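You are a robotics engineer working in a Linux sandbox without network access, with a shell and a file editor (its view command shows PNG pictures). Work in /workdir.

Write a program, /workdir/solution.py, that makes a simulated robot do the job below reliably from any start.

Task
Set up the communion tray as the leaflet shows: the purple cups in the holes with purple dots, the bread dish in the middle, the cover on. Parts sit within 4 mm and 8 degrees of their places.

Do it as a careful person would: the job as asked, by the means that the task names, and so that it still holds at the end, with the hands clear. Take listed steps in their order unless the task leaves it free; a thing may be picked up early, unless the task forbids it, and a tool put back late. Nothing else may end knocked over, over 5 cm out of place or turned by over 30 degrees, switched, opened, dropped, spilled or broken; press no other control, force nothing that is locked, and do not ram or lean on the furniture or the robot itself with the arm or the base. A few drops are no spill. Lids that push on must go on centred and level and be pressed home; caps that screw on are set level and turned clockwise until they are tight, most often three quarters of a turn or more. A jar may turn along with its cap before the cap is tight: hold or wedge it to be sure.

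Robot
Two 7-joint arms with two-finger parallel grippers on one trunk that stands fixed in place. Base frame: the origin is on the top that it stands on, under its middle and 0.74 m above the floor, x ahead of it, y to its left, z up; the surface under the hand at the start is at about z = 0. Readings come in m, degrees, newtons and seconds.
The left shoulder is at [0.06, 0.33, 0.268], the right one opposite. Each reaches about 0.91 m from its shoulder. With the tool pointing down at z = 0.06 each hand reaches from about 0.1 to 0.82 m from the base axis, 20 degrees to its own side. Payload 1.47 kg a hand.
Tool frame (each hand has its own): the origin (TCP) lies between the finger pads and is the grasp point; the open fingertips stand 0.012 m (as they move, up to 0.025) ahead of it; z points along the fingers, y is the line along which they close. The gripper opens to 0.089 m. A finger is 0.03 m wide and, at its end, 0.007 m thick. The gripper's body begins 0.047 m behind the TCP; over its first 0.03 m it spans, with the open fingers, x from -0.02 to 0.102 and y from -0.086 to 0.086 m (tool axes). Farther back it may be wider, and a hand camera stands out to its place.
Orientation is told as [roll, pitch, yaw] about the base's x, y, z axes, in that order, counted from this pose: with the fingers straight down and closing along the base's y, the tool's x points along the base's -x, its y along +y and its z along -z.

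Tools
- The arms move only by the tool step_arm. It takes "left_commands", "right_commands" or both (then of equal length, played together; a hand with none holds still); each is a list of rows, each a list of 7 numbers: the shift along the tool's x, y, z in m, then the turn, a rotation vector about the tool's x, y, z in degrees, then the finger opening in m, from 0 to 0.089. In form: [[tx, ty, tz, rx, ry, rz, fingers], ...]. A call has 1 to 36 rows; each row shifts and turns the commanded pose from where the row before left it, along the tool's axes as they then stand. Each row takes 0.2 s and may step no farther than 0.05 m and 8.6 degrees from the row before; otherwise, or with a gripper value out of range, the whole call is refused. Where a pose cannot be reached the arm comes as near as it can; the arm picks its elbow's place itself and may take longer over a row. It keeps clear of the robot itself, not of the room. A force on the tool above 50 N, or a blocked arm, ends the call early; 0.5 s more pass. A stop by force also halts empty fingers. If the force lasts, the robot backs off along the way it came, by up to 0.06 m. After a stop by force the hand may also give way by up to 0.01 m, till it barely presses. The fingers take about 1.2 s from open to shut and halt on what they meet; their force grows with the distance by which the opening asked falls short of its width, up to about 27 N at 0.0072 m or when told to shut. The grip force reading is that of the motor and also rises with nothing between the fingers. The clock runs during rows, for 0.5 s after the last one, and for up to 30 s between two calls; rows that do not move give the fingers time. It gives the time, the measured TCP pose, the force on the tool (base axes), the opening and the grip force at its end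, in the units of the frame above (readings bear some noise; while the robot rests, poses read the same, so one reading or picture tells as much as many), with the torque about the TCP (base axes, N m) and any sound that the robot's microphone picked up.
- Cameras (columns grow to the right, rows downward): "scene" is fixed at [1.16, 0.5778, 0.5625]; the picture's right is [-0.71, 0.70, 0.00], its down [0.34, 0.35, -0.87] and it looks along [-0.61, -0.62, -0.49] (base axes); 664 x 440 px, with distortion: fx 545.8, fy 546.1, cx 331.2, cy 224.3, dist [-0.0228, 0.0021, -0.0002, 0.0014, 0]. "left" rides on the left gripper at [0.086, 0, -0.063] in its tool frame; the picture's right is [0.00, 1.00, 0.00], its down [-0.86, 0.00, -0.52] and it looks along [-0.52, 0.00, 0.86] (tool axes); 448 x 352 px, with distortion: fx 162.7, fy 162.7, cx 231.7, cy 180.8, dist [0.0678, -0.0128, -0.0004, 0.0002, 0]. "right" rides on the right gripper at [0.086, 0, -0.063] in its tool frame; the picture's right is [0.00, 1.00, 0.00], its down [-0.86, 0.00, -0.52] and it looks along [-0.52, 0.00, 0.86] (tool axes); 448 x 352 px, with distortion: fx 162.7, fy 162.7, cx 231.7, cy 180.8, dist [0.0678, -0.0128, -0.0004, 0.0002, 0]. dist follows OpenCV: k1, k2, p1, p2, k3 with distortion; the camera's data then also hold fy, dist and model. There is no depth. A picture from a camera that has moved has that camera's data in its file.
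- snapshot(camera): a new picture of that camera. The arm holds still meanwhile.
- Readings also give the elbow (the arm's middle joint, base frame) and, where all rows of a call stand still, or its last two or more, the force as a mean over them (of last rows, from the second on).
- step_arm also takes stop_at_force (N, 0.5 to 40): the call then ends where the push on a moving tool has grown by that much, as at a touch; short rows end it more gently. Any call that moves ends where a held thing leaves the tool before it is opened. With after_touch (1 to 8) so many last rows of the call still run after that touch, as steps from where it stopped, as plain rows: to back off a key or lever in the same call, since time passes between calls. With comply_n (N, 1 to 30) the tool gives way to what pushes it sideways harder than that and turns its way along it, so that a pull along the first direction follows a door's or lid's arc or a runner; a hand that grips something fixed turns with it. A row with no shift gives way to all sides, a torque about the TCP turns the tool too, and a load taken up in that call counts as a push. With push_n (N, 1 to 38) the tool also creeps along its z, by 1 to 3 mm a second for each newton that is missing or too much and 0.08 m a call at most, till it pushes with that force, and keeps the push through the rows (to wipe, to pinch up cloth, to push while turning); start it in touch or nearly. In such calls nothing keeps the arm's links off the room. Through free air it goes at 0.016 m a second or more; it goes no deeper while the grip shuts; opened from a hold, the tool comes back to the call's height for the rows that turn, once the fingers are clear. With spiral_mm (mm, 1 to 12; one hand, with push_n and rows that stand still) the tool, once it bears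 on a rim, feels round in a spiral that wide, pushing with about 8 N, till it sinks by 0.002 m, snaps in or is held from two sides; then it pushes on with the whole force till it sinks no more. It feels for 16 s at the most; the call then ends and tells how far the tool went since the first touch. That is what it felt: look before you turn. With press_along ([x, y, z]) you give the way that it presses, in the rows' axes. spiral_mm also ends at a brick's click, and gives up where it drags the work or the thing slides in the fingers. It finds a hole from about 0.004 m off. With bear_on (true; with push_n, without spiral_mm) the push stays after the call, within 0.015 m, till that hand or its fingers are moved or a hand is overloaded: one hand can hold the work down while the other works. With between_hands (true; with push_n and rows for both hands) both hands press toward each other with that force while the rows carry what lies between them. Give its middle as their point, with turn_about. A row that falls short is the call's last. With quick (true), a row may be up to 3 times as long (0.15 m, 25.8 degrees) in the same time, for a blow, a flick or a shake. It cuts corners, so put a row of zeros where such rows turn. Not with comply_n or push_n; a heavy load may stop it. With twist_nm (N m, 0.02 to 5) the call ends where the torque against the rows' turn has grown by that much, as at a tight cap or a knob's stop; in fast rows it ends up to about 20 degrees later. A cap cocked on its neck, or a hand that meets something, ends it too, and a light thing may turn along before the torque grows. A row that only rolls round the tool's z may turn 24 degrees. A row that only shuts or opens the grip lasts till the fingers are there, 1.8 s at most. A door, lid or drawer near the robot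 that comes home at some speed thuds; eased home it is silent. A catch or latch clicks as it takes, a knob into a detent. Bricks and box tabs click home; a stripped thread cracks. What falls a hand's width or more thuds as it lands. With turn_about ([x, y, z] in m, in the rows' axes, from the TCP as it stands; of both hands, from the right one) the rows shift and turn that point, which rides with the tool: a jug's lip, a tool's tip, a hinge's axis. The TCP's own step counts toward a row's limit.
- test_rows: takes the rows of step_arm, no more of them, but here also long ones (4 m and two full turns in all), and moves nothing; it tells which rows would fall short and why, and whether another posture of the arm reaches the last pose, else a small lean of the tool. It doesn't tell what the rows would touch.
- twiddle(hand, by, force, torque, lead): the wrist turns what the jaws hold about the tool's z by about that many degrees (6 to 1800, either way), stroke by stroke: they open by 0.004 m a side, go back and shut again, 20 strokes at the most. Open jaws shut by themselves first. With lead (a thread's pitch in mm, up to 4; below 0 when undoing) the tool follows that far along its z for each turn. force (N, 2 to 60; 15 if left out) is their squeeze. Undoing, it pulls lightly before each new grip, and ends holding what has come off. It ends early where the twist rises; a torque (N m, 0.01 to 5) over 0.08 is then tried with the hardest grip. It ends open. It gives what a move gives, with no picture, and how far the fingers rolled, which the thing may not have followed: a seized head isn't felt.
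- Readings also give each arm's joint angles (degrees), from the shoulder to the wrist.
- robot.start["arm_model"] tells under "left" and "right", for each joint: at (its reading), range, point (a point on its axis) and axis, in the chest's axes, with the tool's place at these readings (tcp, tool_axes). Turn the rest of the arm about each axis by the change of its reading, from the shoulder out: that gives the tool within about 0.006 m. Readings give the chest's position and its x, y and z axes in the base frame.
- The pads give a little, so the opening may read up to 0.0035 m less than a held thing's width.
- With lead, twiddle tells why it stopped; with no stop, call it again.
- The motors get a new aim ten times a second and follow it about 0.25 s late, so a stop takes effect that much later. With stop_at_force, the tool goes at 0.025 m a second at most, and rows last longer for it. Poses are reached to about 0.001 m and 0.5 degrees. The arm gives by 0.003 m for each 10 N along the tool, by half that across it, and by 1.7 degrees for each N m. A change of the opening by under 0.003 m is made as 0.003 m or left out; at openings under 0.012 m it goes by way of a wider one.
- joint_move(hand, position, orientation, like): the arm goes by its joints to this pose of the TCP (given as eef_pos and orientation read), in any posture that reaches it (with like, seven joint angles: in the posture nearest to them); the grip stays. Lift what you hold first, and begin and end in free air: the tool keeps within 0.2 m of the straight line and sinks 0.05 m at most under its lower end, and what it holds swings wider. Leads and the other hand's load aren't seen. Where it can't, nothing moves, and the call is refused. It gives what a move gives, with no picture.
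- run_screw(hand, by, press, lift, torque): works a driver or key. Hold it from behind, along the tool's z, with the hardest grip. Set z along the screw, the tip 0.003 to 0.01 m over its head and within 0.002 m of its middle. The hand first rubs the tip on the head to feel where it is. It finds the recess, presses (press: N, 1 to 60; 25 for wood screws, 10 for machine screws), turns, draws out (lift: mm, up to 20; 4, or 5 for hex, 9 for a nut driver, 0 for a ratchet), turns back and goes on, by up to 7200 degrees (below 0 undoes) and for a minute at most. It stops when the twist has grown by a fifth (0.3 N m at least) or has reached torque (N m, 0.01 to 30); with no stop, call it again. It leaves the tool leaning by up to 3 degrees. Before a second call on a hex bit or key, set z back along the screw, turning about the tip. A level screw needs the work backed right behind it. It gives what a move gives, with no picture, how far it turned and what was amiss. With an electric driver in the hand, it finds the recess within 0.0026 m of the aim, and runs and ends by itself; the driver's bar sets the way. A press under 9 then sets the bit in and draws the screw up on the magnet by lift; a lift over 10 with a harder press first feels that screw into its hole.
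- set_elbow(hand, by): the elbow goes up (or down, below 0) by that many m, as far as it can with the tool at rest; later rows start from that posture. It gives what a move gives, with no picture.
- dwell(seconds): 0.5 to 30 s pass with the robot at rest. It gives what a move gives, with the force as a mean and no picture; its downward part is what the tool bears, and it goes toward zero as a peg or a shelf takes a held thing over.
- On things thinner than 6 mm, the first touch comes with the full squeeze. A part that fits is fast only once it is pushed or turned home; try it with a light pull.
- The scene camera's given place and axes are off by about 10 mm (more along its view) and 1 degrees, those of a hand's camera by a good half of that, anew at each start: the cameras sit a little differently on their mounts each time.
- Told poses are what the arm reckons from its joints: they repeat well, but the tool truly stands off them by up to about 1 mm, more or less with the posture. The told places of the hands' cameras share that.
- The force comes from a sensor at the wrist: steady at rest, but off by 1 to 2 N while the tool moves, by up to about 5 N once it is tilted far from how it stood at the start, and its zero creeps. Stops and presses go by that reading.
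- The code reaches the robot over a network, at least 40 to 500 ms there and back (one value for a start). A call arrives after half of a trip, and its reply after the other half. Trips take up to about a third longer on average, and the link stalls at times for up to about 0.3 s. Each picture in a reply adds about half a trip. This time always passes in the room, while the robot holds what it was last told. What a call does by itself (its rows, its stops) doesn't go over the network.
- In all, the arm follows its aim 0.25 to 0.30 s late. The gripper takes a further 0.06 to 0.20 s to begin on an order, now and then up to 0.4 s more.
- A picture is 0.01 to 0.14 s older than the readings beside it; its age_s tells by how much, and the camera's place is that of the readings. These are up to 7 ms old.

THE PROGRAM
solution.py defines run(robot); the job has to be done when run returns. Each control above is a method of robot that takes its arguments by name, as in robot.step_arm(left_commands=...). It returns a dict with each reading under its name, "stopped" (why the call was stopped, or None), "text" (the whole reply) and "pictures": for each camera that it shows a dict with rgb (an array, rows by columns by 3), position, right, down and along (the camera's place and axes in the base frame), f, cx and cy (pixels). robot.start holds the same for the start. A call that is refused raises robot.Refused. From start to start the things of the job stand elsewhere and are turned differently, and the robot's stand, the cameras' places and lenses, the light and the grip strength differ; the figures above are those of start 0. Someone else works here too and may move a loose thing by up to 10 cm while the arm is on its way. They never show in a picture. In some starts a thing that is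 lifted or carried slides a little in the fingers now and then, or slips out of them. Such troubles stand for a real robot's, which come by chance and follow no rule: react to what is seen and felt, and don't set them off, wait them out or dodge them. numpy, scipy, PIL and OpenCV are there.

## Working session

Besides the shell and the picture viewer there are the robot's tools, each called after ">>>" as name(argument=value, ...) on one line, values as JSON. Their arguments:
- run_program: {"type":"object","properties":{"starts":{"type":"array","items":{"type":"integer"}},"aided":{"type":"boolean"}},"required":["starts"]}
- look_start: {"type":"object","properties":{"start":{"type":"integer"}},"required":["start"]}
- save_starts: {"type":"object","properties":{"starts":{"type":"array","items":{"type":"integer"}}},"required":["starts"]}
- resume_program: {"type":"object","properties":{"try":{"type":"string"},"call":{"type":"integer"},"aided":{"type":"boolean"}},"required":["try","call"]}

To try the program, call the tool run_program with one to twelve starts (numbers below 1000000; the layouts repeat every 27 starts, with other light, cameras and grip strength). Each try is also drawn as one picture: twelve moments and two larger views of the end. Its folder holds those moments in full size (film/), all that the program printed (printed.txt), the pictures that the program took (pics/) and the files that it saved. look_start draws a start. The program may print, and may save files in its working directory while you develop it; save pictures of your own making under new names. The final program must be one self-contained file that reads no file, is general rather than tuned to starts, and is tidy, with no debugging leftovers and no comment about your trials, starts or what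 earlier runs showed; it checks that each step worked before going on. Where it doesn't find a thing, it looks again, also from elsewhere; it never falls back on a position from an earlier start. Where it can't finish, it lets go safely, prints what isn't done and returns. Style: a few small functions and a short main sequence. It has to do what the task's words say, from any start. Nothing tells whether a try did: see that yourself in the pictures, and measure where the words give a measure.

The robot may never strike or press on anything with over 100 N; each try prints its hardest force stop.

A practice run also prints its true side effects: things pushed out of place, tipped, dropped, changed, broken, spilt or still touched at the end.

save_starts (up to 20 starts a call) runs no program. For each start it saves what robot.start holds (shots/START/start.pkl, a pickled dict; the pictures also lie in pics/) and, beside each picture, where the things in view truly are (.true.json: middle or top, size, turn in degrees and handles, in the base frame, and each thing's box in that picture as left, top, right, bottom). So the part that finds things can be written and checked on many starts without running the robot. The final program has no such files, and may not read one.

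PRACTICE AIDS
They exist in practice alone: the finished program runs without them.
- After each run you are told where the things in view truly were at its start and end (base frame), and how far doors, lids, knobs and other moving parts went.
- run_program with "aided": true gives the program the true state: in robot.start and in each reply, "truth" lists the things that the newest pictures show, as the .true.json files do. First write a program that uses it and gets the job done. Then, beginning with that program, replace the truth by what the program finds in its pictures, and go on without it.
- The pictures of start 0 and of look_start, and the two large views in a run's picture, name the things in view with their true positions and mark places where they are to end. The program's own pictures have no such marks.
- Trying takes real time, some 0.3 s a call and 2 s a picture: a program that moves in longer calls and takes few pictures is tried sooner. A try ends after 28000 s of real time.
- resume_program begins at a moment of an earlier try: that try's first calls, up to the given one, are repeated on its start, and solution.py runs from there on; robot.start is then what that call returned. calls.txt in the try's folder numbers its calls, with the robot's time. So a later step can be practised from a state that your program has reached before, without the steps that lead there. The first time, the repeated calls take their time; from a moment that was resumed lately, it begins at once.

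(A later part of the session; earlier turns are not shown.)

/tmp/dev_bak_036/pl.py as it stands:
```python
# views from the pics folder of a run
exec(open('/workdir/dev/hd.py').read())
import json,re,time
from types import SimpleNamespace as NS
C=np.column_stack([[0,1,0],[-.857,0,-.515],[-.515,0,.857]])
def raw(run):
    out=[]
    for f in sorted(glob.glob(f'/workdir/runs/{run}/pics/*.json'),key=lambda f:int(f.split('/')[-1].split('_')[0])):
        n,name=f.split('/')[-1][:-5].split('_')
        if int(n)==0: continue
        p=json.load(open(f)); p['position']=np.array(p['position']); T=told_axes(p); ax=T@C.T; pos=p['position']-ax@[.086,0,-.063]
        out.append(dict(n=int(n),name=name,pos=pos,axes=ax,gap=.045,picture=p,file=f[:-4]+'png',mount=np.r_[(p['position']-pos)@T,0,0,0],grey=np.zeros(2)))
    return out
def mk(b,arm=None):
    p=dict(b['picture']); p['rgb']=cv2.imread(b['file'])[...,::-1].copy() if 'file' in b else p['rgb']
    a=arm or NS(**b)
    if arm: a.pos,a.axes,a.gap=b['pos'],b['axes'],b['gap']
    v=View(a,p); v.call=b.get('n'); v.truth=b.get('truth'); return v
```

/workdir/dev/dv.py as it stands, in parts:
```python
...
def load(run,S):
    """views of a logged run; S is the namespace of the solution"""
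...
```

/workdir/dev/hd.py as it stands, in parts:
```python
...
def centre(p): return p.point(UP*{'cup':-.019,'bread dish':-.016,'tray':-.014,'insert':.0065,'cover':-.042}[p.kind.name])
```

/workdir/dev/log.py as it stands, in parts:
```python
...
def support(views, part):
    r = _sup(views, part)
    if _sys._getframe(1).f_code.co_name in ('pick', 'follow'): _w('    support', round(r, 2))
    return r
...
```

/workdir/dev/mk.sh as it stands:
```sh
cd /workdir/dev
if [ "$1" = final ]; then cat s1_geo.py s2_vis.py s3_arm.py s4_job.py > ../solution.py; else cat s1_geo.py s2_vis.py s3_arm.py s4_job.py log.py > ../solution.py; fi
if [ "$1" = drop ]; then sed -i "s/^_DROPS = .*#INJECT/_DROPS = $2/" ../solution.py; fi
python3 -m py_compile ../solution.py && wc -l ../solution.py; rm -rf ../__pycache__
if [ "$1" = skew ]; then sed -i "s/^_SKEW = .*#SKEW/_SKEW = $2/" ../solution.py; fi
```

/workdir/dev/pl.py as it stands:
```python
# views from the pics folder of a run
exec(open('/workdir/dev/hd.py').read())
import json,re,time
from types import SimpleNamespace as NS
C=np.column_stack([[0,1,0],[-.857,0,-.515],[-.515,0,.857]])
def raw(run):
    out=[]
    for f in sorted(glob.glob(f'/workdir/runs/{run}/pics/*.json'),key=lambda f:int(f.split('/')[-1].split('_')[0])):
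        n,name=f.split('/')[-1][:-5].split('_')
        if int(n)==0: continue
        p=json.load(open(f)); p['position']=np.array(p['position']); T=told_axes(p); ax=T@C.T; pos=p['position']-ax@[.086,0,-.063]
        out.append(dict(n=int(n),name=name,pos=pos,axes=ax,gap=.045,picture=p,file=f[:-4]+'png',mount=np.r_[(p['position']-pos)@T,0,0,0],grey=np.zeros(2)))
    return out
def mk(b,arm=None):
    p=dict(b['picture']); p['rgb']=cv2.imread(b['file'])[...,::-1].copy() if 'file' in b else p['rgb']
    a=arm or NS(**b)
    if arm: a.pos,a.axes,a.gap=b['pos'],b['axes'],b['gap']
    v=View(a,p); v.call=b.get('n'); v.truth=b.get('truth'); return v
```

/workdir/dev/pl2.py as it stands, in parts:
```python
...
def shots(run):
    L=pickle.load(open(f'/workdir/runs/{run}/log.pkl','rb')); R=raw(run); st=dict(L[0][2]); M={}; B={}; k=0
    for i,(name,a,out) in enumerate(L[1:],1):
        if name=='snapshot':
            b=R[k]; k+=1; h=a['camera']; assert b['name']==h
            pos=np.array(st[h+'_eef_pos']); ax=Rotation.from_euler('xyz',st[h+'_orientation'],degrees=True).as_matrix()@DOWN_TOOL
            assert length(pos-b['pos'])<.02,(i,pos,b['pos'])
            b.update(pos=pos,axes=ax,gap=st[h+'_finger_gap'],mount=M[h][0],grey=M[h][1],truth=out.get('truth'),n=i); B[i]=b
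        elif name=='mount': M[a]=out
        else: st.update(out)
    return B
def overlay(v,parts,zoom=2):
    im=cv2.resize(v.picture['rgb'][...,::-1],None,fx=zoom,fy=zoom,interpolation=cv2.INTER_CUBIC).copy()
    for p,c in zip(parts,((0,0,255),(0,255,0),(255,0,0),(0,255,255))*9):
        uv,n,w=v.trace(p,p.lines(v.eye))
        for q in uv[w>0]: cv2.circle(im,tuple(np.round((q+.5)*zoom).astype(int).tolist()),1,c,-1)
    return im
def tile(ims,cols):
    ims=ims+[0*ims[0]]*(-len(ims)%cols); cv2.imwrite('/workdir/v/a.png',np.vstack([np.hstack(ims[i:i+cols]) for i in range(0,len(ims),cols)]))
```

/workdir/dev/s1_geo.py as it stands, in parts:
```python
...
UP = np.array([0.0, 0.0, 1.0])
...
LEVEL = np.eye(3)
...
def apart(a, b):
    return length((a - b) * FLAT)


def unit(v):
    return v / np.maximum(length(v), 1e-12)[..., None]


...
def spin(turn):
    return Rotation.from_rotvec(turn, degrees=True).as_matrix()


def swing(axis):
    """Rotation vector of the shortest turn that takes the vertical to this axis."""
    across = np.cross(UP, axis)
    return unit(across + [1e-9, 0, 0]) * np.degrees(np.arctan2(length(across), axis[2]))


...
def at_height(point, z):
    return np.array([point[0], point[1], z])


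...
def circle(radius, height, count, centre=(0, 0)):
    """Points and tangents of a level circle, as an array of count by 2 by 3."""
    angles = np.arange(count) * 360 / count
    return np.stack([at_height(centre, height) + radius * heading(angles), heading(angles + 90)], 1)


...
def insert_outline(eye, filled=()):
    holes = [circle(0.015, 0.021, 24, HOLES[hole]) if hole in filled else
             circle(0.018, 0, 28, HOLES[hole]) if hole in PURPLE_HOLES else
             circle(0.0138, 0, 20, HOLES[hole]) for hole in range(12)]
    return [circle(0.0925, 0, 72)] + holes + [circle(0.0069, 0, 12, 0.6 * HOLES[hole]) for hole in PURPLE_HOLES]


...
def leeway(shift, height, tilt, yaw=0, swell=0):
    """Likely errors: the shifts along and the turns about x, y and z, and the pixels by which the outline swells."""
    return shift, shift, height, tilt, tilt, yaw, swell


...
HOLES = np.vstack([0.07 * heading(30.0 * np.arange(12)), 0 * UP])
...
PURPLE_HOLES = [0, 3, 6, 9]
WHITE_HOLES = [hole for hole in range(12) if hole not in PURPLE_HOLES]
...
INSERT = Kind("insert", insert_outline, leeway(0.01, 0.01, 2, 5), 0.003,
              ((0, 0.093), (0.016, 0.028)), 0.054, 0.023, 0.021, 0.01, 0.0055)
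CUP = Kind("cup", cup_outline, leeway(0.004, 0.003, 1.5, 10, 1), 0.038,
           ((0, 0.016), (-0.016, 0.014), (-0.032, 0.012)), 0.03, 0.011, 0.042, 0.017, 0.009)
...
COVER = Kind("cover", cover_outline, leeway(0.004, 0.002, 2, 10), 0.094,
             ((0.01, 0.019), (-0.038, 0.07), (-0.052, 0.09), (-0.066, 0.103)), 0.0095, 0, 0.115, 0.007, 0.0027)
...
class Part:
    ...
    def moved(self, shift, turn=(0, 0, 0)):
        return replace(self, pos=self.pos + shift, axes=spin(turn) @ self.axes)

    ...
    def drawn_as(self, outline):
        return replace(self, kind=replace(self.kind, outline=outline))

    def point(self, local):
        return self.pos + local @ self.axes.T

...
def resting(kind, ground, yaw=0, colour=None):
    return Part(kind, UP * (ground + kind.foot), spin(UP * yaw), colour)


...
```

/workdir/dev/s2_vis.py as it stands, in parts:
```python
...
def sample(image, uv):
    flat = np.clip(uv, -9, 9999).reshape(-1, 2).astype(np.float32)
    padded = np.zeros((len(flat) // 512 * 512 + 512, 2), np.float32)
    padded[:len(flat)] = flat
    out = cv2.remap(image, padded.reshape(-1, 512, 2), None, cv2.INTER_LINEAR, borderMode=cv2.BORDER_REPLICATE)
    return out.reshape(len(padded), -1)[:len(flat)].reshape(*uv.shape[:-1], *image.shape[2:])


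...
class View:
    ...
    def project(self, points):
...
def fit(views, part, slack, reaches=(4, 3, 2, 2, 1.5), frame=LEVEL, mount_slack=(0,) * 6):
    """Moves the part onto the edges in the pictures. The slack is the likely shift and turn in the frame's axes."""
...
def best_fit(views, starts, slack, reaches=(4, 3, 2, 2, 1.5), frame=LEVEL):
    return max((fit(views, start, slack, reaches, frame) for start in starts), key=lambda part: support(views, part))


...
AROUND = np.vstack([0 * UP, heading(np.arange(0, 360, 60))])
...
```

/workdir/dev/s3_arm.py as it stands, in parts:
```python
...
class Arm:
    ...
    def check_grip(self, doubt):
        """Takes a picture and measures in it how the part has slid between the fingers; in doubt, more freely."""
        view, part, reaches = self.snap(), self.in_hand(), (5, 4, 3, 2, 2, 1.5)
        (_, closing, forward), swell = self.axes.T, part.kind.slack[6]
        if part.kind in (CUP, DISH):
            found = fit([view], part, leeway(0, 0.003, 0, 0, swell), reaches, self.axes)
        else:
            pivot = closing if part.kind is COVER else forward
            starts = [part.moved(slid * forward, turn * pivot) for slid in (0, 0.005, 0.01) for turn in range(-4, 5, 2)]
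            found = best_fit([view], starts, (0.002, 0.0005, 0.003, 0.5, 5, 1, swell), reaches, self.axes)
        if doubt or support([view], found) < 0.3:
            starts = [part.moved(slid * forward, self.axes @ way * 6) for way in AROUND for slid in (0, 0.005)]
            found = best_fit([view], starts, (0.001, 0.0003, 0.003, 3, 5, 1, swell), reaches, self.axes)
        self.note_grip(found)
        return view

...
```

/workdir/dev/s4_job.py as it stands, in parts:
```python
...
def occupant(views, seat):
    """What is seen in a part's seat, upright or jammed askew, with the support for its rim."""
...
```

```bash
cd /workdir/dev; cat > u61.py <<'E'
exec(open('/workdir/dev/pl2.py').read()); cv2.setNumThreads(1)
H=pickle.load(open('/tmp/h4_0.pkl','rb'))+pickle.load(open('/tmp/h4_1.pkl','rb'))
last={b['run']:b['n'] for b in H}
H=[b for b in H if b['n']==last[b['run']] or (b['run'][-4:],b['n']) in (('3031',476),('3045',699),('3045',740),('3045',783))]
RE=(5,4,3,2,2,1.5)
def go(v,p,sx,turns=range(-4,5,2)):
    ax=v.tool
    return best_fit([v],[p.moved(s*ax[:,2],t*ax[:,1]) for s in (0,.005,.01) for t in turns],(sx,0.0005,0.003,0.5,5,1,0),RE,ax)
for b in H[int(sys.argv[1])::2]:
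    v=mk(b); ax=v.tool; up=unit(UP-ax[:,1]*ax[2,1]); x=np.cross(ax[:,1],up)
    p=Part(COVER,v.tcp.copy(),np.column_stack([x,ax[:,1],up])); line=f"{b['run']} {b['n']}"
    for sx in (.002,.0007,.0003):
        f=go(v,p,sx); line+=f" | o{(f.pos-v.tcp)@ax[:,0]*1000:5.1f} z{(f.pos-v.tcp)[2]*1000:5.1f} t{swing(f.axis)@ax[:,1]:5.1f} f{(f.point(-.094*UP)-v.tcp)@x*1000:5.1f} s{support([v],f):.2f}"
    print(line,flush=True)
E
(python3 u61.py 0 > /tmp/o0 2>&1 & python3 u61.py 1 > /tmp/o1 2>&1; wait); cat /tmp/o0 /tmp/o1 | sort
```

```text
068_start3040 610 | o -0.6 z-10.1 t  2.9 f -4.2 s0.16 | o -0.1 z -9.5 t  2.8 f -4.3 s0.16 | o -0.0 z -9.4 t  2.7 f -4.4 s0.16
068_start3042 568 | o  8.2 z  0.3 t -4.9 f -0.1 s0.73 | o  0.4 z  0.4 t -0.9 f  1.0 s0.73 | o  0.1 z  0.1 t -0.7 f  1.0 s0.73
068_start3043 647 | o  0.7 z -5.5 t -0.3 f -0.3 s0.73 | o  0.4 z -5.6 t -0.1 f -0.3 s0.73 | o  0.0 z -5.7 t  0.2 f -0.3 s0.73
068_start3044 472 | o  4.1 z -0.9 t -2.7 f  0.3 s0.73 | o -0.6 z -2.6 t  0.2 f  0.3 s0.71 | o -0.0 z -0.6 t -0.5 f  0.8 s0.70
068_start3046 512 | o -0.5 z -1.2 t  0.1 f  0.4 s0.71 | o -0.3 z -1.2 t -0.0 f  0.4 s0.72 | o -0.1 z -1.1 t -0.1 f  0.4 s0.71
068_start3047 471 | o  0.7 z -0.2 t -0.5 f  0.2 s0.71 | o  0.5 z -0.3 t -0.4 f  0.1 s0.71 | o -0.1 z -1.9 t  0.2 f -0.2 s0.71
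068_start3049 623 | o  4.7 z  0.0 t -2.8 f -0.1 s0.69 | o  0.3 z -0.2 t -0.3 f  0.3 s0.63 | o  0.1 z -0.1 t -0.2 f  0.3 s0.63
069_start3024 547 | o -0.8 z  0.5 t  0.3 f  0.3 s0.70 | o  0.2 z -0.1 t -0.2 f  0.2 s0.68 | o -0.0 z  0.2 t -0.1 f  0.3 s0.68
069_start3025 594 | o -0.9 z -3.6 t  0.9 f -0.6 s0.77 | o -0.6 z -3.5 t  0.6 f -0.6 s0.77 | o  0.0 z -3.5 t  0.3 f -0.6 s0.75
069_start3026 565 | o  0.6 z -0.1 t -0.7 f  0.5 s0.68 | o  0.4 z -0.2 t -0.6 f  0.5 s0.68 | o  0.1 z -0.4 t -0.4 f  0.5 s0.68
069_start3027 496 | o  5.0 z -0.9 t -3.8 f  1.3 s0.73 | o -0.6 z -1.8 t -0.6 f  1.5 s0.72 | o -0.0 z  0.3 t -1.1 f  1.9 s0.72
069_start3028 471 | o -0.6 z  1.4 t -0.3 f  1.0 s0.77 | o -0.5 z  1.5 t -0.3 f  1.0 s0.77 | o -0.2 z  1.5 t -0.5 f  1.0 s0.77
069_start3029 508 | o -0.6 z -0.5 t  0.2 f  0.3 s0.72 | o  0.3 z -0.6 t -0.4 f  0.3 s0.71 | o  0.1 z -0.8 t -0.2 f  0.2 s0.71
069_start3030 473 | o  0.8 z  1.4 t -0.8 f  0.4 s0.69 | o  0.4 z  1.4 t -0.5 f  0.4 s0.69 | o  0.1 z  1.0 t -0.3 f  0.4 s0.69
070_start3031 476 | o -1.5 z  0.7 t  1.4 f -0.8 s0.69 | o -0.1 z  0.7 t  0.5 f -0.8 s0.66 | o  0.0 z  0.5 t  0.4 f -0.7 s0.65
070_start3031 518 | o -1.1 z  1.0 t  0.1 f  0.8 s0.68 | o -0.3 z  0.8 t -0.3 f  0.8 s0.67 | o -0.1 z  0.9 t -0.5 f  0.9 s0.67
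070_start3032 509 | o -1.1 z -2.4 t -1.4 f  3.4 s0.69 | o -0.4 z -2.3 t -1.8 f  3.5 s0.69 | o -0.1 z -2.2 t -2.0 f  3.5 s0.69
070_start3033 475 | o -1.3 z -1.0 t  0.5 f  0.5 s0.71 | o -0.5 z -0.8 t  0.0 f  0.5 s0.71 | o -0.1 z -0.7 t -0.3 f  0.6 s0.71
070_start3034 517 | o  0.8 z  0.8 t -0.1 f -0.6 s0.76 | o  0.4 z  0.5 t  0.2 f -0.7 s0.76 | o  0.0 z  0.0 t  0.5 f -0.8 s0.77
070_start3035 508 | o  1.4 z -0.1 t -0.4 f -0.8 s0.64 | o -0.2 z -2.2 t  0.9 f -1.3 s0.64 | o  0.0 z -1.8 t  0.7 f -1.2 s0.65
070_start3036 472 | o  3.4 z  0.4 t -1.8 f -0.4 s0.69 | o  0.4 z -0.3 t -0.0 f -0.3 s0.66 | o -0.0 z -0.1 t  0.1 f -0.2 s0.66
070_start3037 572 | o -0.1 z -0.9 t -0.4 f  0.8 s0.75 | o -0.2 z -1.1 t -0.4 f  0.8 s0.75 | o -0.0 z -1.0 t -0.4 f  0.8 s0.75
071_start3038 667 | o -1.8 z -0.9 t  0.7 f  0.7 s0.73 | o -0.2 z -1.2 t -0.2 f  0.6 s0.70 | o -0.1 z -1.3 t -0.3 f  0.6 s0.70
071_start3039 572 | o -0.5 z  0.1 t -0.3 f  1.0 s0.71 | o -0.4 z  0.1 t -0.3 f  1.0 s0.71 | o -0.1 z  0.1 t -0.5 f  1.0 s0.71
071_start3041 471 | o  0.2 z -0.8 t -0.6 f  0.7 s0.69 | o  0.0 z -0.9 t -0.5 f  0.7 s0.69 | o  0.0 z -0.9 t -0.5 f  0.7 s0.69
071_start3045 699 | o  6.9 z -0.5 t -2.7 f -2.5 s0.72 | o -0.5 z -1.3 t  1.5 f -2.0 s0.69 | o -0.1 z -1.2 t  1.3 f -2.0 s0.69
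071_start3045 740 | o -0.4 z -0.2 t  0.9 f -1.0 s0.68 | o -0.3 z -0.1 t  0.8 f -1.0 s0.68 | o -0.1 z -0.0 t  0.7 f -1.0 s0.68
071_start3045 783 | o  7.2 z -0.6 t -2.9 f -2.5 s0.71 | o  0.0 z -0.4 t  1.0 f -1.7 s0.67 | o -0.0 z -0.4 t  1.0 f -1.7 s0.67
071_start3045 824 | o  0.9 z -0.1 t  0.4 f -1.6 s0.68 | o  0.6 z -0.2 t  0.6 f -1.6 s0.68 | o  0.2 z -0.5 t  0.9 f -1.6 s0.68
071_start3048 701 | o  5.3 z -0.3 t -3.2 f -0.1 s0.72 | o -0.3 z -0.0 t -0.1 f  0.5 s0.68 | o -0.1 z -0.2 t -0.2 f  0.4 s0.68
071_start3050 556 | o -0.6 z -0.9 t  1.1 f -1.2 s0.70 | o -0.3 z -0.6 t  0.9 f -1.2 s0.70 | o -0.1 z -0.5 t  0.8 f -1.2 s0.70
```

```bash
cd /workdir/dev; cat > u62.py <<'E'
exec(open('/workdir/dev/pl2.py').read()); cv2.setNumThreads(1)
RE=(5,4,3,2,2,1.5)
if sys.argv[1]=='c':
    cases=pickle.load(open('hover.pkl','rb')); V=[mk(b) for b in cases]; print(len(cases))
    for sx in (.002,.0007):
      for slid,rot,side in ((0,0,0),(.007,2,.001),(.004,-3,-.0015)):
        E=[]
        for b,v in zip(cases,V):
            o=b['cover']; c=np.array(o['centre'])
            if o['tilt']>1: continue
            ax=v.tool; up=unit(UP-ax[:,1]*ax[2,1]); x=np.cross(ax[:,1],up)
            p=Part(COVER,c+.042*up,np.column_stack([x,ax[:,1],up])); p=p.moved(-ax[:,1]*((p.pos-v.tcp)@ax[:,1])+UP*slid+x*side,rot*ax[:,1])
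            f=best_fit([v],[p.moved(s*ax[:,2],t*ax[:,1]) for s in (0,.005,.01) for t in range(-4,5,2)],(sx,0.0005,0.003,0.5,5,1,0),RE,ax)
            E.append([(centre(f)-c)@x*1000,(f.point(-.094*UP)-c)@x*1000,(centre(f)-c)[2]*1000,swing(f.axis)@ax[:,1]])
        E=np.array(E); print('cover',sx,(slid,rot,side),len(E),'mean',E.mean(0).round(1),'sd',E.std(0).round(1),'max',np.abs(E).max(0).round(1),flush=True)
else:
    cases=pickle.load(open('ihover.pkl','rb')); V=[mk(b) for b in cases]
    for sx in (.002,.0007):
      for slid,side in ((0,0),(.006,.002)):
        E=[]
        for b,v in list(zip(cases,V))[::2]:
            o=b['part']
            if o['tilt']>1: continue
            p=Part(INSERT,np.array(o['centre'])-.0065*UP,spin(UP*o['yaw'])); ax=v.tool; q=p.moved(slid*UP+side*ax[:,0])
            f=best_fit([v],[q.moved(s*ax[:,2],t*ax[:,2]) for s in (0,.005,.01) for t in range(-4,5,2)],(sx,0.0005,0.003,0.5,5,1,0),RE,ax)
            E.append([apart(f.pos,p.pos)*1000,(f.pos-p.pos)[2]*1000,f.tilt,support([v],f)])
        E=np.array(E); print('insert',sx,(slid,side),len(E),'med',np.median(E,0).round(2),'max',E.max(0).round(1),flush=True)
E
(python3 u62.py c > /tmp/o0 2>&1 & python3 u62.py i > /tmp/o1 2>&1; wait); cat /tmp/o0 /tmp/o1
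cat > u63.py <<'E'
exec(open('/workdir/dev/pl2.py').read()); cv2.setNumThreads(1)
B={b['n']:b for b in raw('071_start3045')}
arm=NS(mount=pickle.load(open('/tmp/m3045.pkl','rb')),grey=np.zeros(2),gap=.045)
V=[mk(B[n],arm) for n in (476,478,480)]
ins=resting(INSERT,.018,0).moved(np.array([.496,-.024,0]))
ins=fit(V,ins.drawn_as(lambda e:insert_outline(e,range(12))),leeway(0.002,0,0,3))
arm.grey=np.median(np.vstack([sample(v.hue,v.project(ins.point(0.7*HOLES[WHITE_HOLES]))) for v in V]),0)
P=[]
for h in range(12):
    seat=Part(CUP,at_height(ins.point(HOLES[h]),CUP.seat),LEVEL,'purple' if h in PURPLE_HOLES else 'white')
    W=[v for v in V if apart(v.eye,seat.pos)>.04]
    rim = seat.drawn_as(lambda eye: [circle(0.495 * seat.kind.width, 0, 40)])
    tipped = [rim.moved(0.006 * way, swing(0.006 * way + 0.02 * UP)) for way in AROUND[1:]]
    part = fit(W, rim, leeway(0.0015, 0.001, 0), (2, 1.5)); askew = best_fit(W, tipped, leeway(0.0015, 0.001, 4), (3, 2, 1.5))
    s,p=occupant(W,seat); P.append(p)
    print(h,len(W),'up',round(support(W,part),2),((part.pos-seat.pos)*1000).round(1),'askew',round(support(W,askew),2),round(askew.tilt),((askew.pos-seat.pos)*1000).round(1),'->',round(s,2),round(p.tilt),p.colour)
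tile([overlay(v,P,3)[50:800,300:1050] for v in V],2)
E
python3 u63.py
```

```text
25
cover 0.002 (0, 0, 0) 19 mean [ 0.3  0.4  0.3 -0.1] sd [0.7 0.8 1.2 0.9] max [1.8 1.7 2.6 2. ]
cover 0.002 (0.007, 2, 0.001) 19 mean [0.7 0.4 0.5 0.3] sd [0.7 0.9 1.2 0.7] max [2.2 1.7 2.8 1.4]
cover 0.002 (0.004, -3, -0.0015) 19 mean [ 0.   0.4  0.6 -0.4] sd [1.1 0.8 1.2 1.2] max [3.3 1.7 2.5 3.9]
cover 0.0007 (0, 0, 0) 19 mean [ 0.3  0.4  0.3 -0.1] sd [0.4 0.8 1.3 0.5] max [1.2 1.7 3.4 1. ]
cover 0.0007 (0.007, 2, 0.001) 19 mean [0.7 0.4 0.4 0.3] sd [0.5 0.8 1.1 0.5] max [1.7 1.7 2.5 1.3]
cover 0.0007 (0.004, -3, -0.0015) 19 mean [-0.5  0.4  0.6 -1. ] sd [0.5 0.8 1.2 0.5] max [1.4 1.7 2.8 1.8]
insert 0.002 (0, 0) 19 med [0.75 0.5  0.29 0.74] max [1.6 1.4 1.2 0.8]
insert 0.002 (0.006, 0.002) 19 med [0.76 0.48 0.28 0.74] max [1.6 1.4 1.2 0.8]
insert 0.0007 (0, 0) 19 med [0.76 0.49 0.29 0.74] max [1.5 1.4 1.2 0.8]
insert 0.0007 (0.006, 0.002) 19 med [0.77 0.5  0.28 0.74] max [1.6 1.4 1.2 0.8]
0 2 up 0.78 [-0.6 -0.5  0.3] askew 0.64 17 [-4.5  0.4  0.4] -> 0.78 0 purple
1 2 up 0.71 [0.4 0.9 0.1] askew 0.49 18 [ 3.5 -4.6 -0.1] -> 0.71 0 white
2 2 up 0.79 [-0.4  0.4  0.5] askew 0.57 17 [ 3.9 -0.1  0.3] -> 0.79 0 white
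3 2 up 0.82 [0.1 0.7 0.1] askew 0.71 17 [ 4.8 -5.4 -0.5] -> 0.82 0 purple
4 2 up 0.66 [0.3 1.5 0.4] askew 0.64 17 [-2.5 -2.5  0.5] -> 0.66 0 white
5 3 up 0.75 [-0.1 -0.2 -0.3] askew 0.6 17 [1.8 5.  0.1] -> 0.75 0 white
6 3 up 0.8 [-1.3  0.2  0.3] askew 0.47 18 [ 5.3  0.4 -0. ] -> 0.8 0 purple
7 3 up 0.73 [-0.9  0.2  1.4] askew 0.61 17 [-2.3  2.7  0.4] -> 0.73 0 white
8 3 up 0.7 [-0.3 -0.7 -0.3] askew 0.72 16 [-3.1  3.   0.7] -> 0.7 0 white
9 3 up 0.81 [-0.5 -1.3  0.4] askew 0.62 17 [3.2 3.9 0.9] -> 0.81 0 purple
10 2 up 0.72 [ 0.5 -0.3  0.4] askew 0.71 14 [-3.8 -0.3  0.9] -> 0.72 0 white
11 2 up 0.5 [ 0.1  0.2 -0.3] askew 0.76 16 [-4.4 -1.2  1.1] -> 0.76 16 white
```

View /workdir/v/a.png

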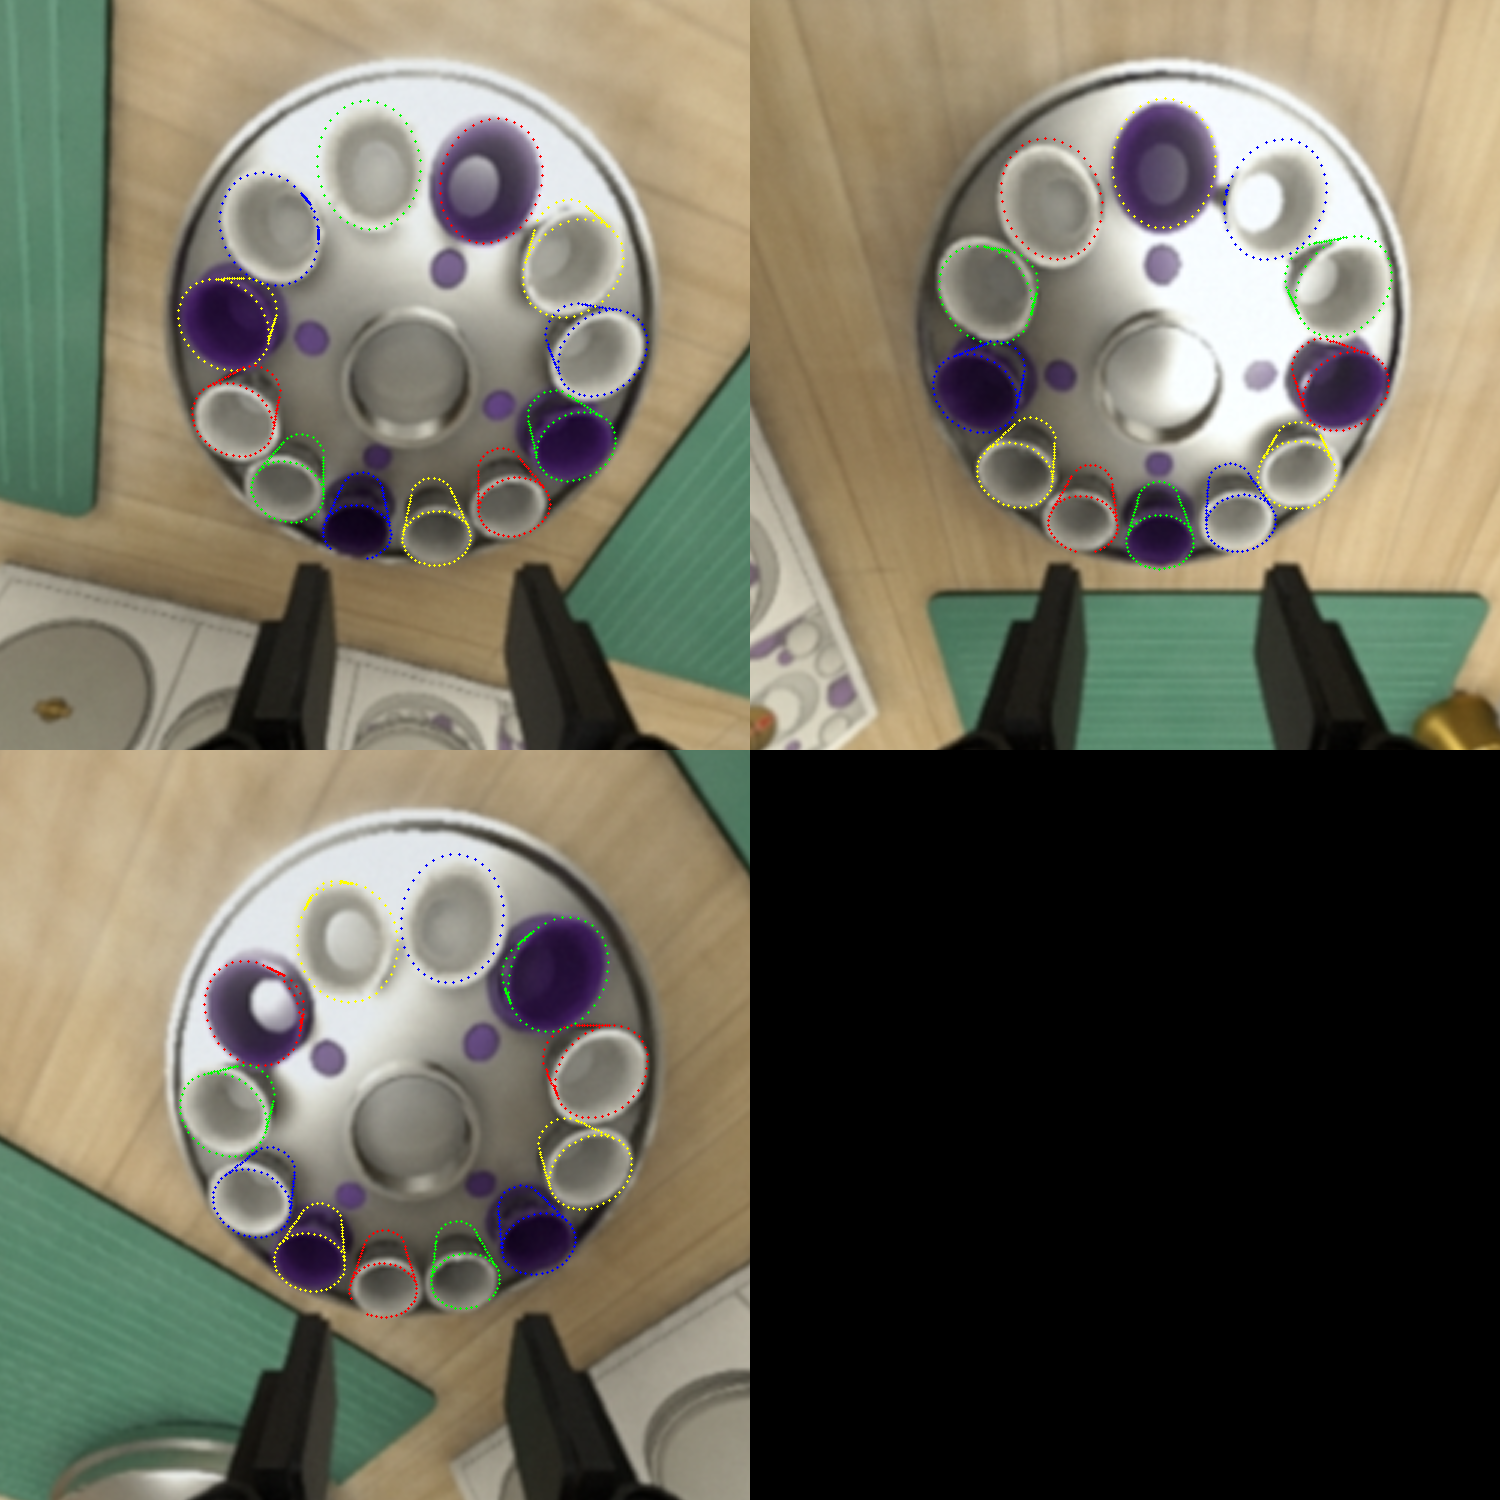

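```bash
cd /workdir/dev; cat > u64.py <<'E'
# the pictures just before each survey, and the survey's overview
exec(open('/workdir/dev/pl2.py').read()); cv2.setNumThreads(1)
rows=[]
for run in sys.argv[1:]:
    R=raw(run); calls=[l.split() for l in open(f'/workdir/runs/{run}/calls.txt')]
    snaps=[int(c[0]) for c in calls if c[3]=='snapshot']
    ks=[k for k in range(3,len(R)-9) if all(abs(R[k+i]['pos'][2]-.18)<.006 and R[k+i]['name']=='right' for i in range(9))]
    for k in ks[1:]:
        print(run,'survey at pic',R[k]['n'],'call',snaps[k],'| before:',[(R[i]['n'],snaps[i],R[i]['pos'].round(3).tolist()) for i in (k-1,)],'calls between',[(c[3][:4],c[1]) for c in calls[snaps[k-1]-1:snaps[k]]])
        row=[]
        for i in (k-3,k-2,k-1,k+3,k+12):
            im=cv2.resize(cv2.imread(R[i]['file']),(280,220)); cv2.putText(im,run[9:]+' '+str(R[i]['n'])+R[i]['name'][0],(4,16),0,.5,(0,0,255),2); row.append(im)
        rows.append(np.hstack(row))
cv2.imwrite('/workdir/v/a.png',np.vstack(rows))
E
python3 u64.py 071_start3038 071_start3039 071_start3048 071_start3050
```

```text
071_start3038 survey at pic 220 call 188 | before: [(217, 185, [0.43, -0.303, 0.159])] calls between [('snap', '300.6'), ('step', '302.2'), ('step', '304.1'), ('snap', '304.4')]
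071_start3038 survey at pic 285 call 248 | before: [(275, 239, [0.747, 0.325, 0.055])] calls between [('snap', '392.4'), ('step', '393.5'), ('step', '396.4'), ('step', '398.7'), ('step', '400.2'), ('step', '403.1'), ('step', '404.4'), ('step', '407.2'), ('step', '410.5'), ('snap', '410.7')]
071_start3039 survey at pic 271 call 234 | before: [(267, 230, [0.499, -0.33, 0.085])] calls between [('snap', '352.0'), ('step', '353.5'), ('step', '356.4'), ('join', '358.4'), ('snap', '358.6')]
071_start3048 survey at pic 306 call 271 | before: [(298, 263, [0.577, -0.292, 0.084])] calls between [('snap', '356.1'), ('step', '357.0'), ('step', '359.2'), ('step', '361.4'), ('step', '362.4'), ('step', '364.0'), ('step', '365.2'), ('step', '366.6'), ('snap', '366.7')]
071_start3048 survey at pic 540 call 494 | before: [(532, 486, [0.5, -0.344, 0.061])] calls between [('snap', '643.2'), ('step', '644.1'), ('step', '646.3'), ('step', '648.4'), ('step', '649.6'), ('step', '651.7'), ('step', '652.9'), ('step', '654.9'), ('snap', '655.0')]
071_start3050 survey at pic 325 call 285 | before: [(315, 276, [0.587, 0.216, 0.085])] calls between [('snap', '395.5'), ('step', '396.6'), ('step', '398.9'), ('step', '400.8'), ('step', '401.9'), ('step', '403.4'), ('step', '404.7'), ('step', '407.2'), ('step', '410.8'), ('snap', '410.9')]
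```

View /workdir/v/a.png

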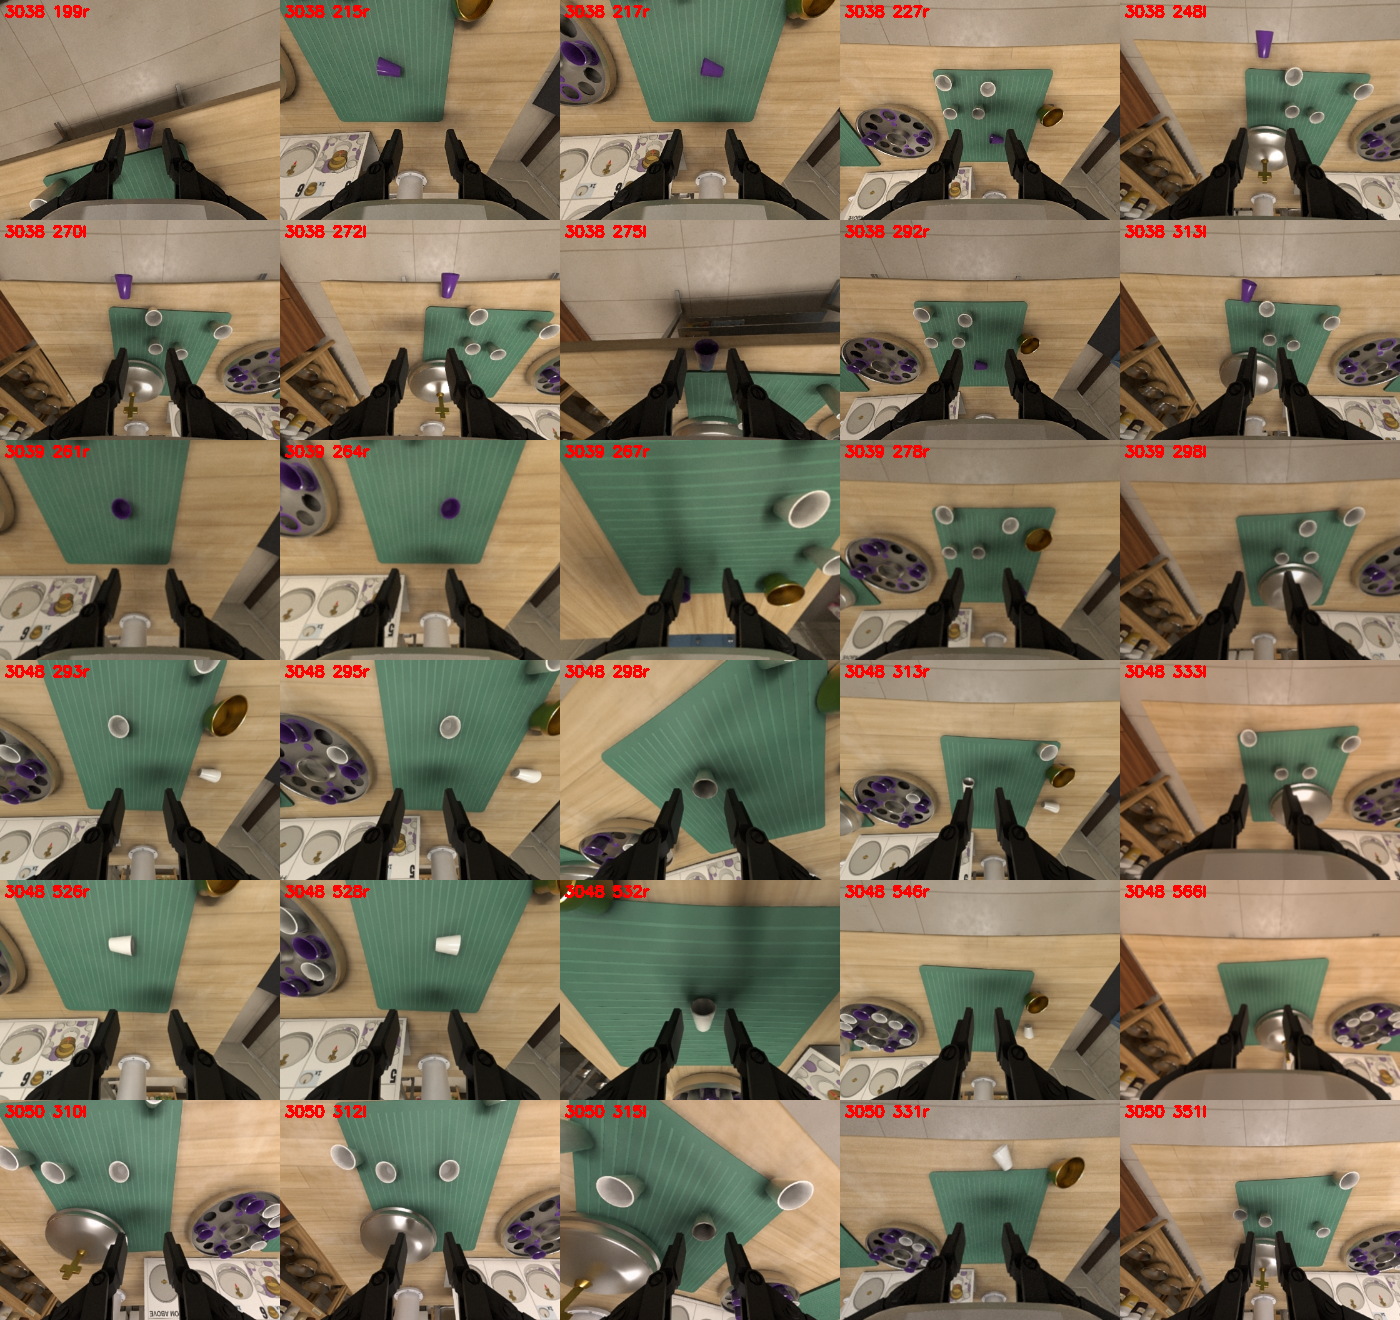

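```bash
cd /workdir/dev; python3 - <<'E'
s=open('s3_arm.py').read()
a="found = best_fit([view], starts, (0.002, 0.0005, 0.003, 0.5, 5, 1, swell), reaches, self.axes)"
assert s.count(a)==1
open('s3_arm.py','w').write(s.replace(a,a.replace("(0.002,","(0.0007,")))
E
sh mk.sh final; cd ..; cp solution.py /tmp/final_v5.py; diff /tmp/final_v4.py solution.py; python3 -c "print([3045%27, 3031%27],[(s,s%27) for s in range(4017,4044)])"
```

```text
1206 ../solution.py
674c674
<             found = best_fit([view], starts, (0.002, 0.0005, 0.003, 0.5, 5, 1, swell), reaches, self.axes)
---
>             found = best_fit([view], starts, (0.0007, 0.0005, 0.003, 0.5, 5, 1, swell), reaches, self.axes)
[21, 7] [(4017, 21), (4018, 22), (4019, 23), (4020, 24), (4021, 25), (4022, 26), (4023, 0), (4024, 1), (4025, 2), (4026, 3), (4027, 4), (4028, 5), (4029, 6), (4030, 7), (4031, 8), (4032, 9), (4033, 10), (4034, 11), (4035, 12), (4036, 13), (4037, 14), (4038, 15), (4039, 16), (4040, 17), (4041, 18), (4042, 19), (4043, 20)]
```

>>> run_program(starts=[4017,4018,4019,4020,4021,4022,4023])

```text
start 4017: the program ran to its end; ended at 610 s after 450 calls; force stops 0; side effects: none; picture: runs/087_start4017/film.png
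truly, at the start (base frame, m): communion tray middle [0.495, -0.025, 0.014], turned 171.0 degrees; cup insert middle [0.463, -0.298, 0.015], turned 90.0 degrees; communion cup middle [0.652, -0.322, 0.025], turned 148.0 degrees; communion cup middle [0.675, -0.24, 0.025], turned -176.0 degrees; communion cup middle [0.586, -0.466, 0.019], turned -76.0 degrees; communion cup middle [0.604, -0.38, 0.025], turned 5.0 degrees; communion cup middle [0.601, -0.198, 0.025], turned 90.0 degrees; communion cup middle [0.52, -0.429, 0.025], turned -47.0 degrees; communion cup middle [0.62, 0.345, 0.025], turned -80.0 degrees; communion cup middle [0.508, 0.157, 0.025], turned 48.0 degrees; communion cup middle [0.665, 0.205, 0.025], turned 90.0 degrees; communion cup middle [0.601, 0.138, 0.025], turned 90.0 degrees; communion cup middle [0.573, 0.212, 0.025], turned 109.0 degrees; communion cup middle [0.609, 0.296, 0.025], turned -92.0 degrees; bread dish middle [0.672, -0.43, 0.022], turned 87.0 degrees; tray cover middle [0.416, 0.303, 0.057], turned 91.0 degrees
truly, at the end (base frame, m): communion tray middle [0.496, -0.025, 0.014], turned 171.0 degrees; tray cover middle [0.497, -0.025, 0.073], turned 90.0 degrees; drain board middle [0.525, -0.298, 0.003], turned 90.0 degrees; drain board middle [0.525, 0.238, 0.003], turned 90.0 degrees
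The tray is set up.

start 4018: the program ran to its end; ended at 890 s after 563 calls; force stops 0; side effects: none; picture: runs/087_start4018/film.png
truly, at the start (base frame, m): communion tray middle [0.531, -0.017, 0.014], turned 91.0 degrees; cup insert middle [0.462, -0.319, 0.015], turned 92.0 degrees; communion cup middle [0.685, -0.287, 0.025], turned -99.0 degrees; communion cup middle [0.683, -0.219, 0.025], turned 70.0 degrees; communion cup middle [0.57, -0.475, 0.013], turned 48.0 degrees; communion cup middle [0.601, -0.347, 0.025], turned 92.0 degrees; communion cup middle [0.597, -0.214, 0.025], turned 92.0 degrees; communion cup middle [0.599, -0.281, 0.025], turned 92.0 degrees; communion cup middle [0.651, 0.299, 0.025], turned 95.0 degrees; communion cup middle [0.684, 0.161, 0.025], turned 102.0 degrees; communion cup middle [0.657, 0.233, 0.025], turned 95.0 degrees; communion cup middle [0.649, 0.351, 0.025], turned 46.0 degrees; communion cup middle [0.593, 0.227, 0.025], turned 95.0 degrees; communion cup middle [0.587, 0.293, 0.025], turned 95.0 degrees; bread dish middle [0.631, -0.459, 0.02], turned -167.0 degrees; tray cover middle [0.452, 0.247, 0.058], turned 95.0 degrees
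truly, at the end (base frame, m): communion tray middle [0.531, -0.017, 0.014], turned 91.0 degrees; tray cover middle [0.531, -0.018, 0.073], turned 90.0 degrees; drain board middle [0.524, -0.316, 0.003], turned 92.0 degrees; drain board middle [0.515, 0.253, 0.003], turned 95.0 degrees
Not as planned: the insert is not between the fingers.
Not as planned: the bread dish is not between the fingers.
The tray is set up.

start 4019: the program ran to its end; ended at 636 s after 488 calls; force stops 0; side effects: none; picture: runs/087_start4019/film.png
truly, at the start (base frame, m): communion tray middle [0.456, -0.024, 0.014], turned 86.0 degrees; cup insert middle [0.423, -0.359, 0.015], turned 86.0 degrees; communion cup middle [0.66, -0.259, 0.025], turned 89.0 degrees; communion cup middle [0.496, -0.224, 0.025], turned -75.0 degrees; communion cup middle [0.659, -0.325, 0.025], turned 89.0 degrees; communion cup middle [0.595, -0.324, 0.025], turned 89.0 degrees; communion cup middle [0.597, -0.191, 0.025], turned 89.0 degrees; communion cup middle [0.596, -0.258, 0.025], turned 89.0 degrees; communion cup middle [0.661, 0.225, 0.025], turned -140.0 degrees; communion cup middle [0.658, 0.158, 0.025], turned 58.0 degrees; communion cup middle [0.659, 0.361, 0.025], turned 138.0 degrees; communion cup middle [0.588, 0.144, 0.025], turned 84.0 degrees; communion cup middle [0.596, 0.211, 0.025], turned 84.0 degrees; communion cup middle [0.61, 0.302, 0.025], turned -4.0 degrees; bread dish middle [0.621, -0.423, 0.022], turned -124.0 degrees; tray cover middle [0.461, 0.259, 0.058], turned 84.0 degrees
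truly, at the end (base frame, m): communion tray middle [0.456, -0.024, 0.014], turned 86.0 degrees; tray cover middle [0.457, -0.024, 0.073], turned -90.0 degrees; drain board middle [0.52, -0.289, 0.003], turned 89.0 degrees; drain board middle [0.524, 0.252, 0.003], turned 84.0 degrees
Not as planned: the cup does not sit in its place.
The tray is set up.

start 4020: the program ran to its end; ended at 882 s after 497 calls; force stops 0; side effects: none; picture: runs/087_start4020/film.png
truly, at the start (base frame, m): communion tray middle [0.491, -0.038, 0.014], turned 174.0 degrees; cup insert middle [0.441, -0.306, 0.015], turned 87.0 degrees; communion cup middle [0.705, -0.28, 0.013], turned 90.0 degrees; communion cup middle [0.471, -0.481, 0.013], turned 167.0 degrees; communion cup middle [0.574, -0.205, 0.025], turned 84.0 degrees; communion cup middle [0.577, -0.345, 0.025], turned 87.0 degrees; communion cup middle [0.651, -0.406, 0.025], turned -148.0 degrees; communion cup middle [0.575, -0.292, 0.025], turned -123.0 degrees; communion cup middle [0.588, 0.355, 0.025], turned 79.0 degrees; communion cup middle [0.667, 0.152, 0.025], turned 93.0 degrees; communion cup middle [0.679, 0.355, 0.025], turned 175.0 degrees; communion cup middle [0.516, 0.36, 0.025], turned 27.0 degrees; communion cup middle [0.599, 0.216, 0.025], turned 93.0 degrees; communion cup middle [0.596, 0.281, 0.025], turned 93.0 degrees; bread dish middle [0.587, -0.462, 0.02], turned 125.0 degrees; tray cover middle [0.446, 0.204, 0.058], turned -174.0 degrees
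truly, at the end (base frame, m): communion tray middle [0.491, -0.038, 0.014], turned 174.0 degrees; tray cover middle [0.491, -0.038, 0.073], turned 90.0 degrees; drain board middle [0.504, -0.309, 0.003], turned 87.0 degrees; drain board middle [0.522, 0.244, 0.003], turned 93.0 degrees
The tray is set up.

start 4021: the program ran to its end; ended at 734 s after 520 calls; force stops 0; side effects: none; picture: runs/087_start4021/film.png
truly, at the start (base frame, m): communion tray middle [0.513, -0.019, 0.014], turned 84.0 degrees; cup insert middle [0.422, -0.355, 0.015], turned -87.0 degrees; communion cup middle [0.716, -0.402, 0.013], turned -78.0 degrees; communion cup middle [0.658, -0.199, 0.025], turned 89.0 degrees; communion cup middle [0.708, -0.361, 0.013], turned -114.0 degrees; communion cup middle [0.591, -0.331, 0.025], turned 89.0 degrees; communion cup middle [0.594, -0.198, 0.025], turned 89.0 degrees; communion cup middle [0.585, -0.248, 0.025], turned 77.0 degrees; communion cup middle [0.576, 0.151, 0.025], turned 112.0 degrees; communion cup middle [0.644, 0.165, 0.025], turned 179.0 degrees; communion cup middle [0.659, 0.22, 0.025], turned 172.0 degrees; communion cup middle [0.599, 0.368, 0.025], turned -27.0 degrees; communion cup middle [0.577, 0.207, 0.025], turned 90.0 degrees; communion cup middle [0.577, 0.273, 0.025], turned 90.0 degrees; bread dish middle [0.593, -0.446, 0.02], turned 42.0 degrees; tray cover middle [0.438, 0.241, 0.058], turned 90.0 degrees
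truly, at the end (base frame, m): communion tray middle [0.513, -0.019, 0.014], turned 84.0 degrees; tray cover middle [0.513, -0.02, 0.073], turned 90.0 degrees; drain board middle [0.516, -0.296, 0.003], turned 89.0 degrees; drain board middle [0.501, 0.241, 0.003], turned 90.0 degrees
The tray is set up.

start 4022: the program ran to its end; ended at 630 s after 461 calls; force stops 0; side effects: none; picture: runs/087_start4022/film.png
truly, at the start (base frame, m): communion tray middle [0.446, -0.035, 0.014], turned 3.0 degrees; cup insert middle [0.43, -0.399, 0.015], turned -93.0 degrees; communion cup middle [0.653, -0.26, 0.025], turned 92.0 degrees; communion cup middle [0.651, -0.193, 0.025], turned 92.0 degrees; communion cup middle [0.704, -0.32, 0.013], turned 123.0 degrees; communion cup middle [0.564, -0.281, 0.025], turned 3.0 degrees; communion cup middle [0.587, -0.195, 0.025], turned 92.0 degrees; communion cup middle [0.451, -0.249, 0.025], turned 87.0 degrees; communion cup middle [0.664, 0.351, 0.025], turned -90.0 degrees; communion cup middle [0.603, 0.376, 0.025], turned -73.0 degrees; communion cup middle [0.676, 0.163, 0.025], turned 83.0 degrees; communion cup middle [0.589, 0.15, 0.025], turned 93.0 degrees; communion cup middle [0.585, 0.217, 0.025], turned 93.0 degrees; communion cup middle [0.584, 0.319, 0.025], turned 139.0 degrees; bread dish middle [0.678, -0.439, 0.02], turned -82.0 degrees; tray cover middle [0.405, 0.328, 0.057], turned -105.0 degrees
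truly, at the end (base frame, m): communion tray middle [0.446, -0.035, 0.014], turned 3.0 degrees; tray cover middle [0.446, -0.036, 0.073], turned 90.0 degrees; drain board middle [0.514, -0.297, 0.003], turned 92.0 degrees; drain board middle [0.508, 0.246, 0.003], turned 93.0 degrees
The tray is set up.

start 4023: the program ran to its end; ended at 685 s after 516 calls; force stops 0; side effects: none; picture: runs/087_start4023/film.png
truly, at the start (base frame, m): communion tray middle [0.52, -0.025, 0.014], turned 172.0 degrees; cup insert middle [0.442, -0.394, 0.015], turned -49.0 degrees; communion cup middle [0.668, -0.259, 0.025], turned 90.0 degrees; communion cup middle [0.668, -0.192, 0.025], turned 90.0 degrees; communion cup middle [0.677, -0.345, 0.025], turned 89.0 degrees; communion cup middle [0.604, -0.325, 0.025], turned 90.0 degrees; communion cup middle [0.604, -0.192, 0.025], turned 90.0 degrees; communion cup middle [0.604, -0.259, 0.025], turned 90.0 degrees; communion cup middle [0.654, 0.314, 0.025], turned -92.0 degrees; communion cup middle [0.665, 0.138, 0.025], turned 90.0 degrees; communion cup middle [0.731, 0.224, 0.012], turned 84.0 degrees; communion cup middle [0.601, 0.138, 0.025], turned 90.0 degrees; communion cup middle [0.601, 0.205, 0.025], turned 90.0 degrees; communion cup middle [0.601, 0.271, 0.025], turned 90.0 degrees; bread dish middle [0.669, -0.439, 0.02], turned -75.0 degrees; tray cover middle [0.462, 0.238, 0.058], turned 90.0 degrees
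truly, at the end (base frame, m): communion tray middle [0.52, -0.025, 0.014], turned 172.0 degrees; tray cover middle [0.52, -0.025, 0.073], turned 90.0 degrees; drain board middle [0.528, -0.292, 0.003], turned 90.0 degrees; drain board middle [0.525, 0.238, 0.003], turned 90.0 degrees
Not as planned: the cup is not where it was.
The tray is set up.
```

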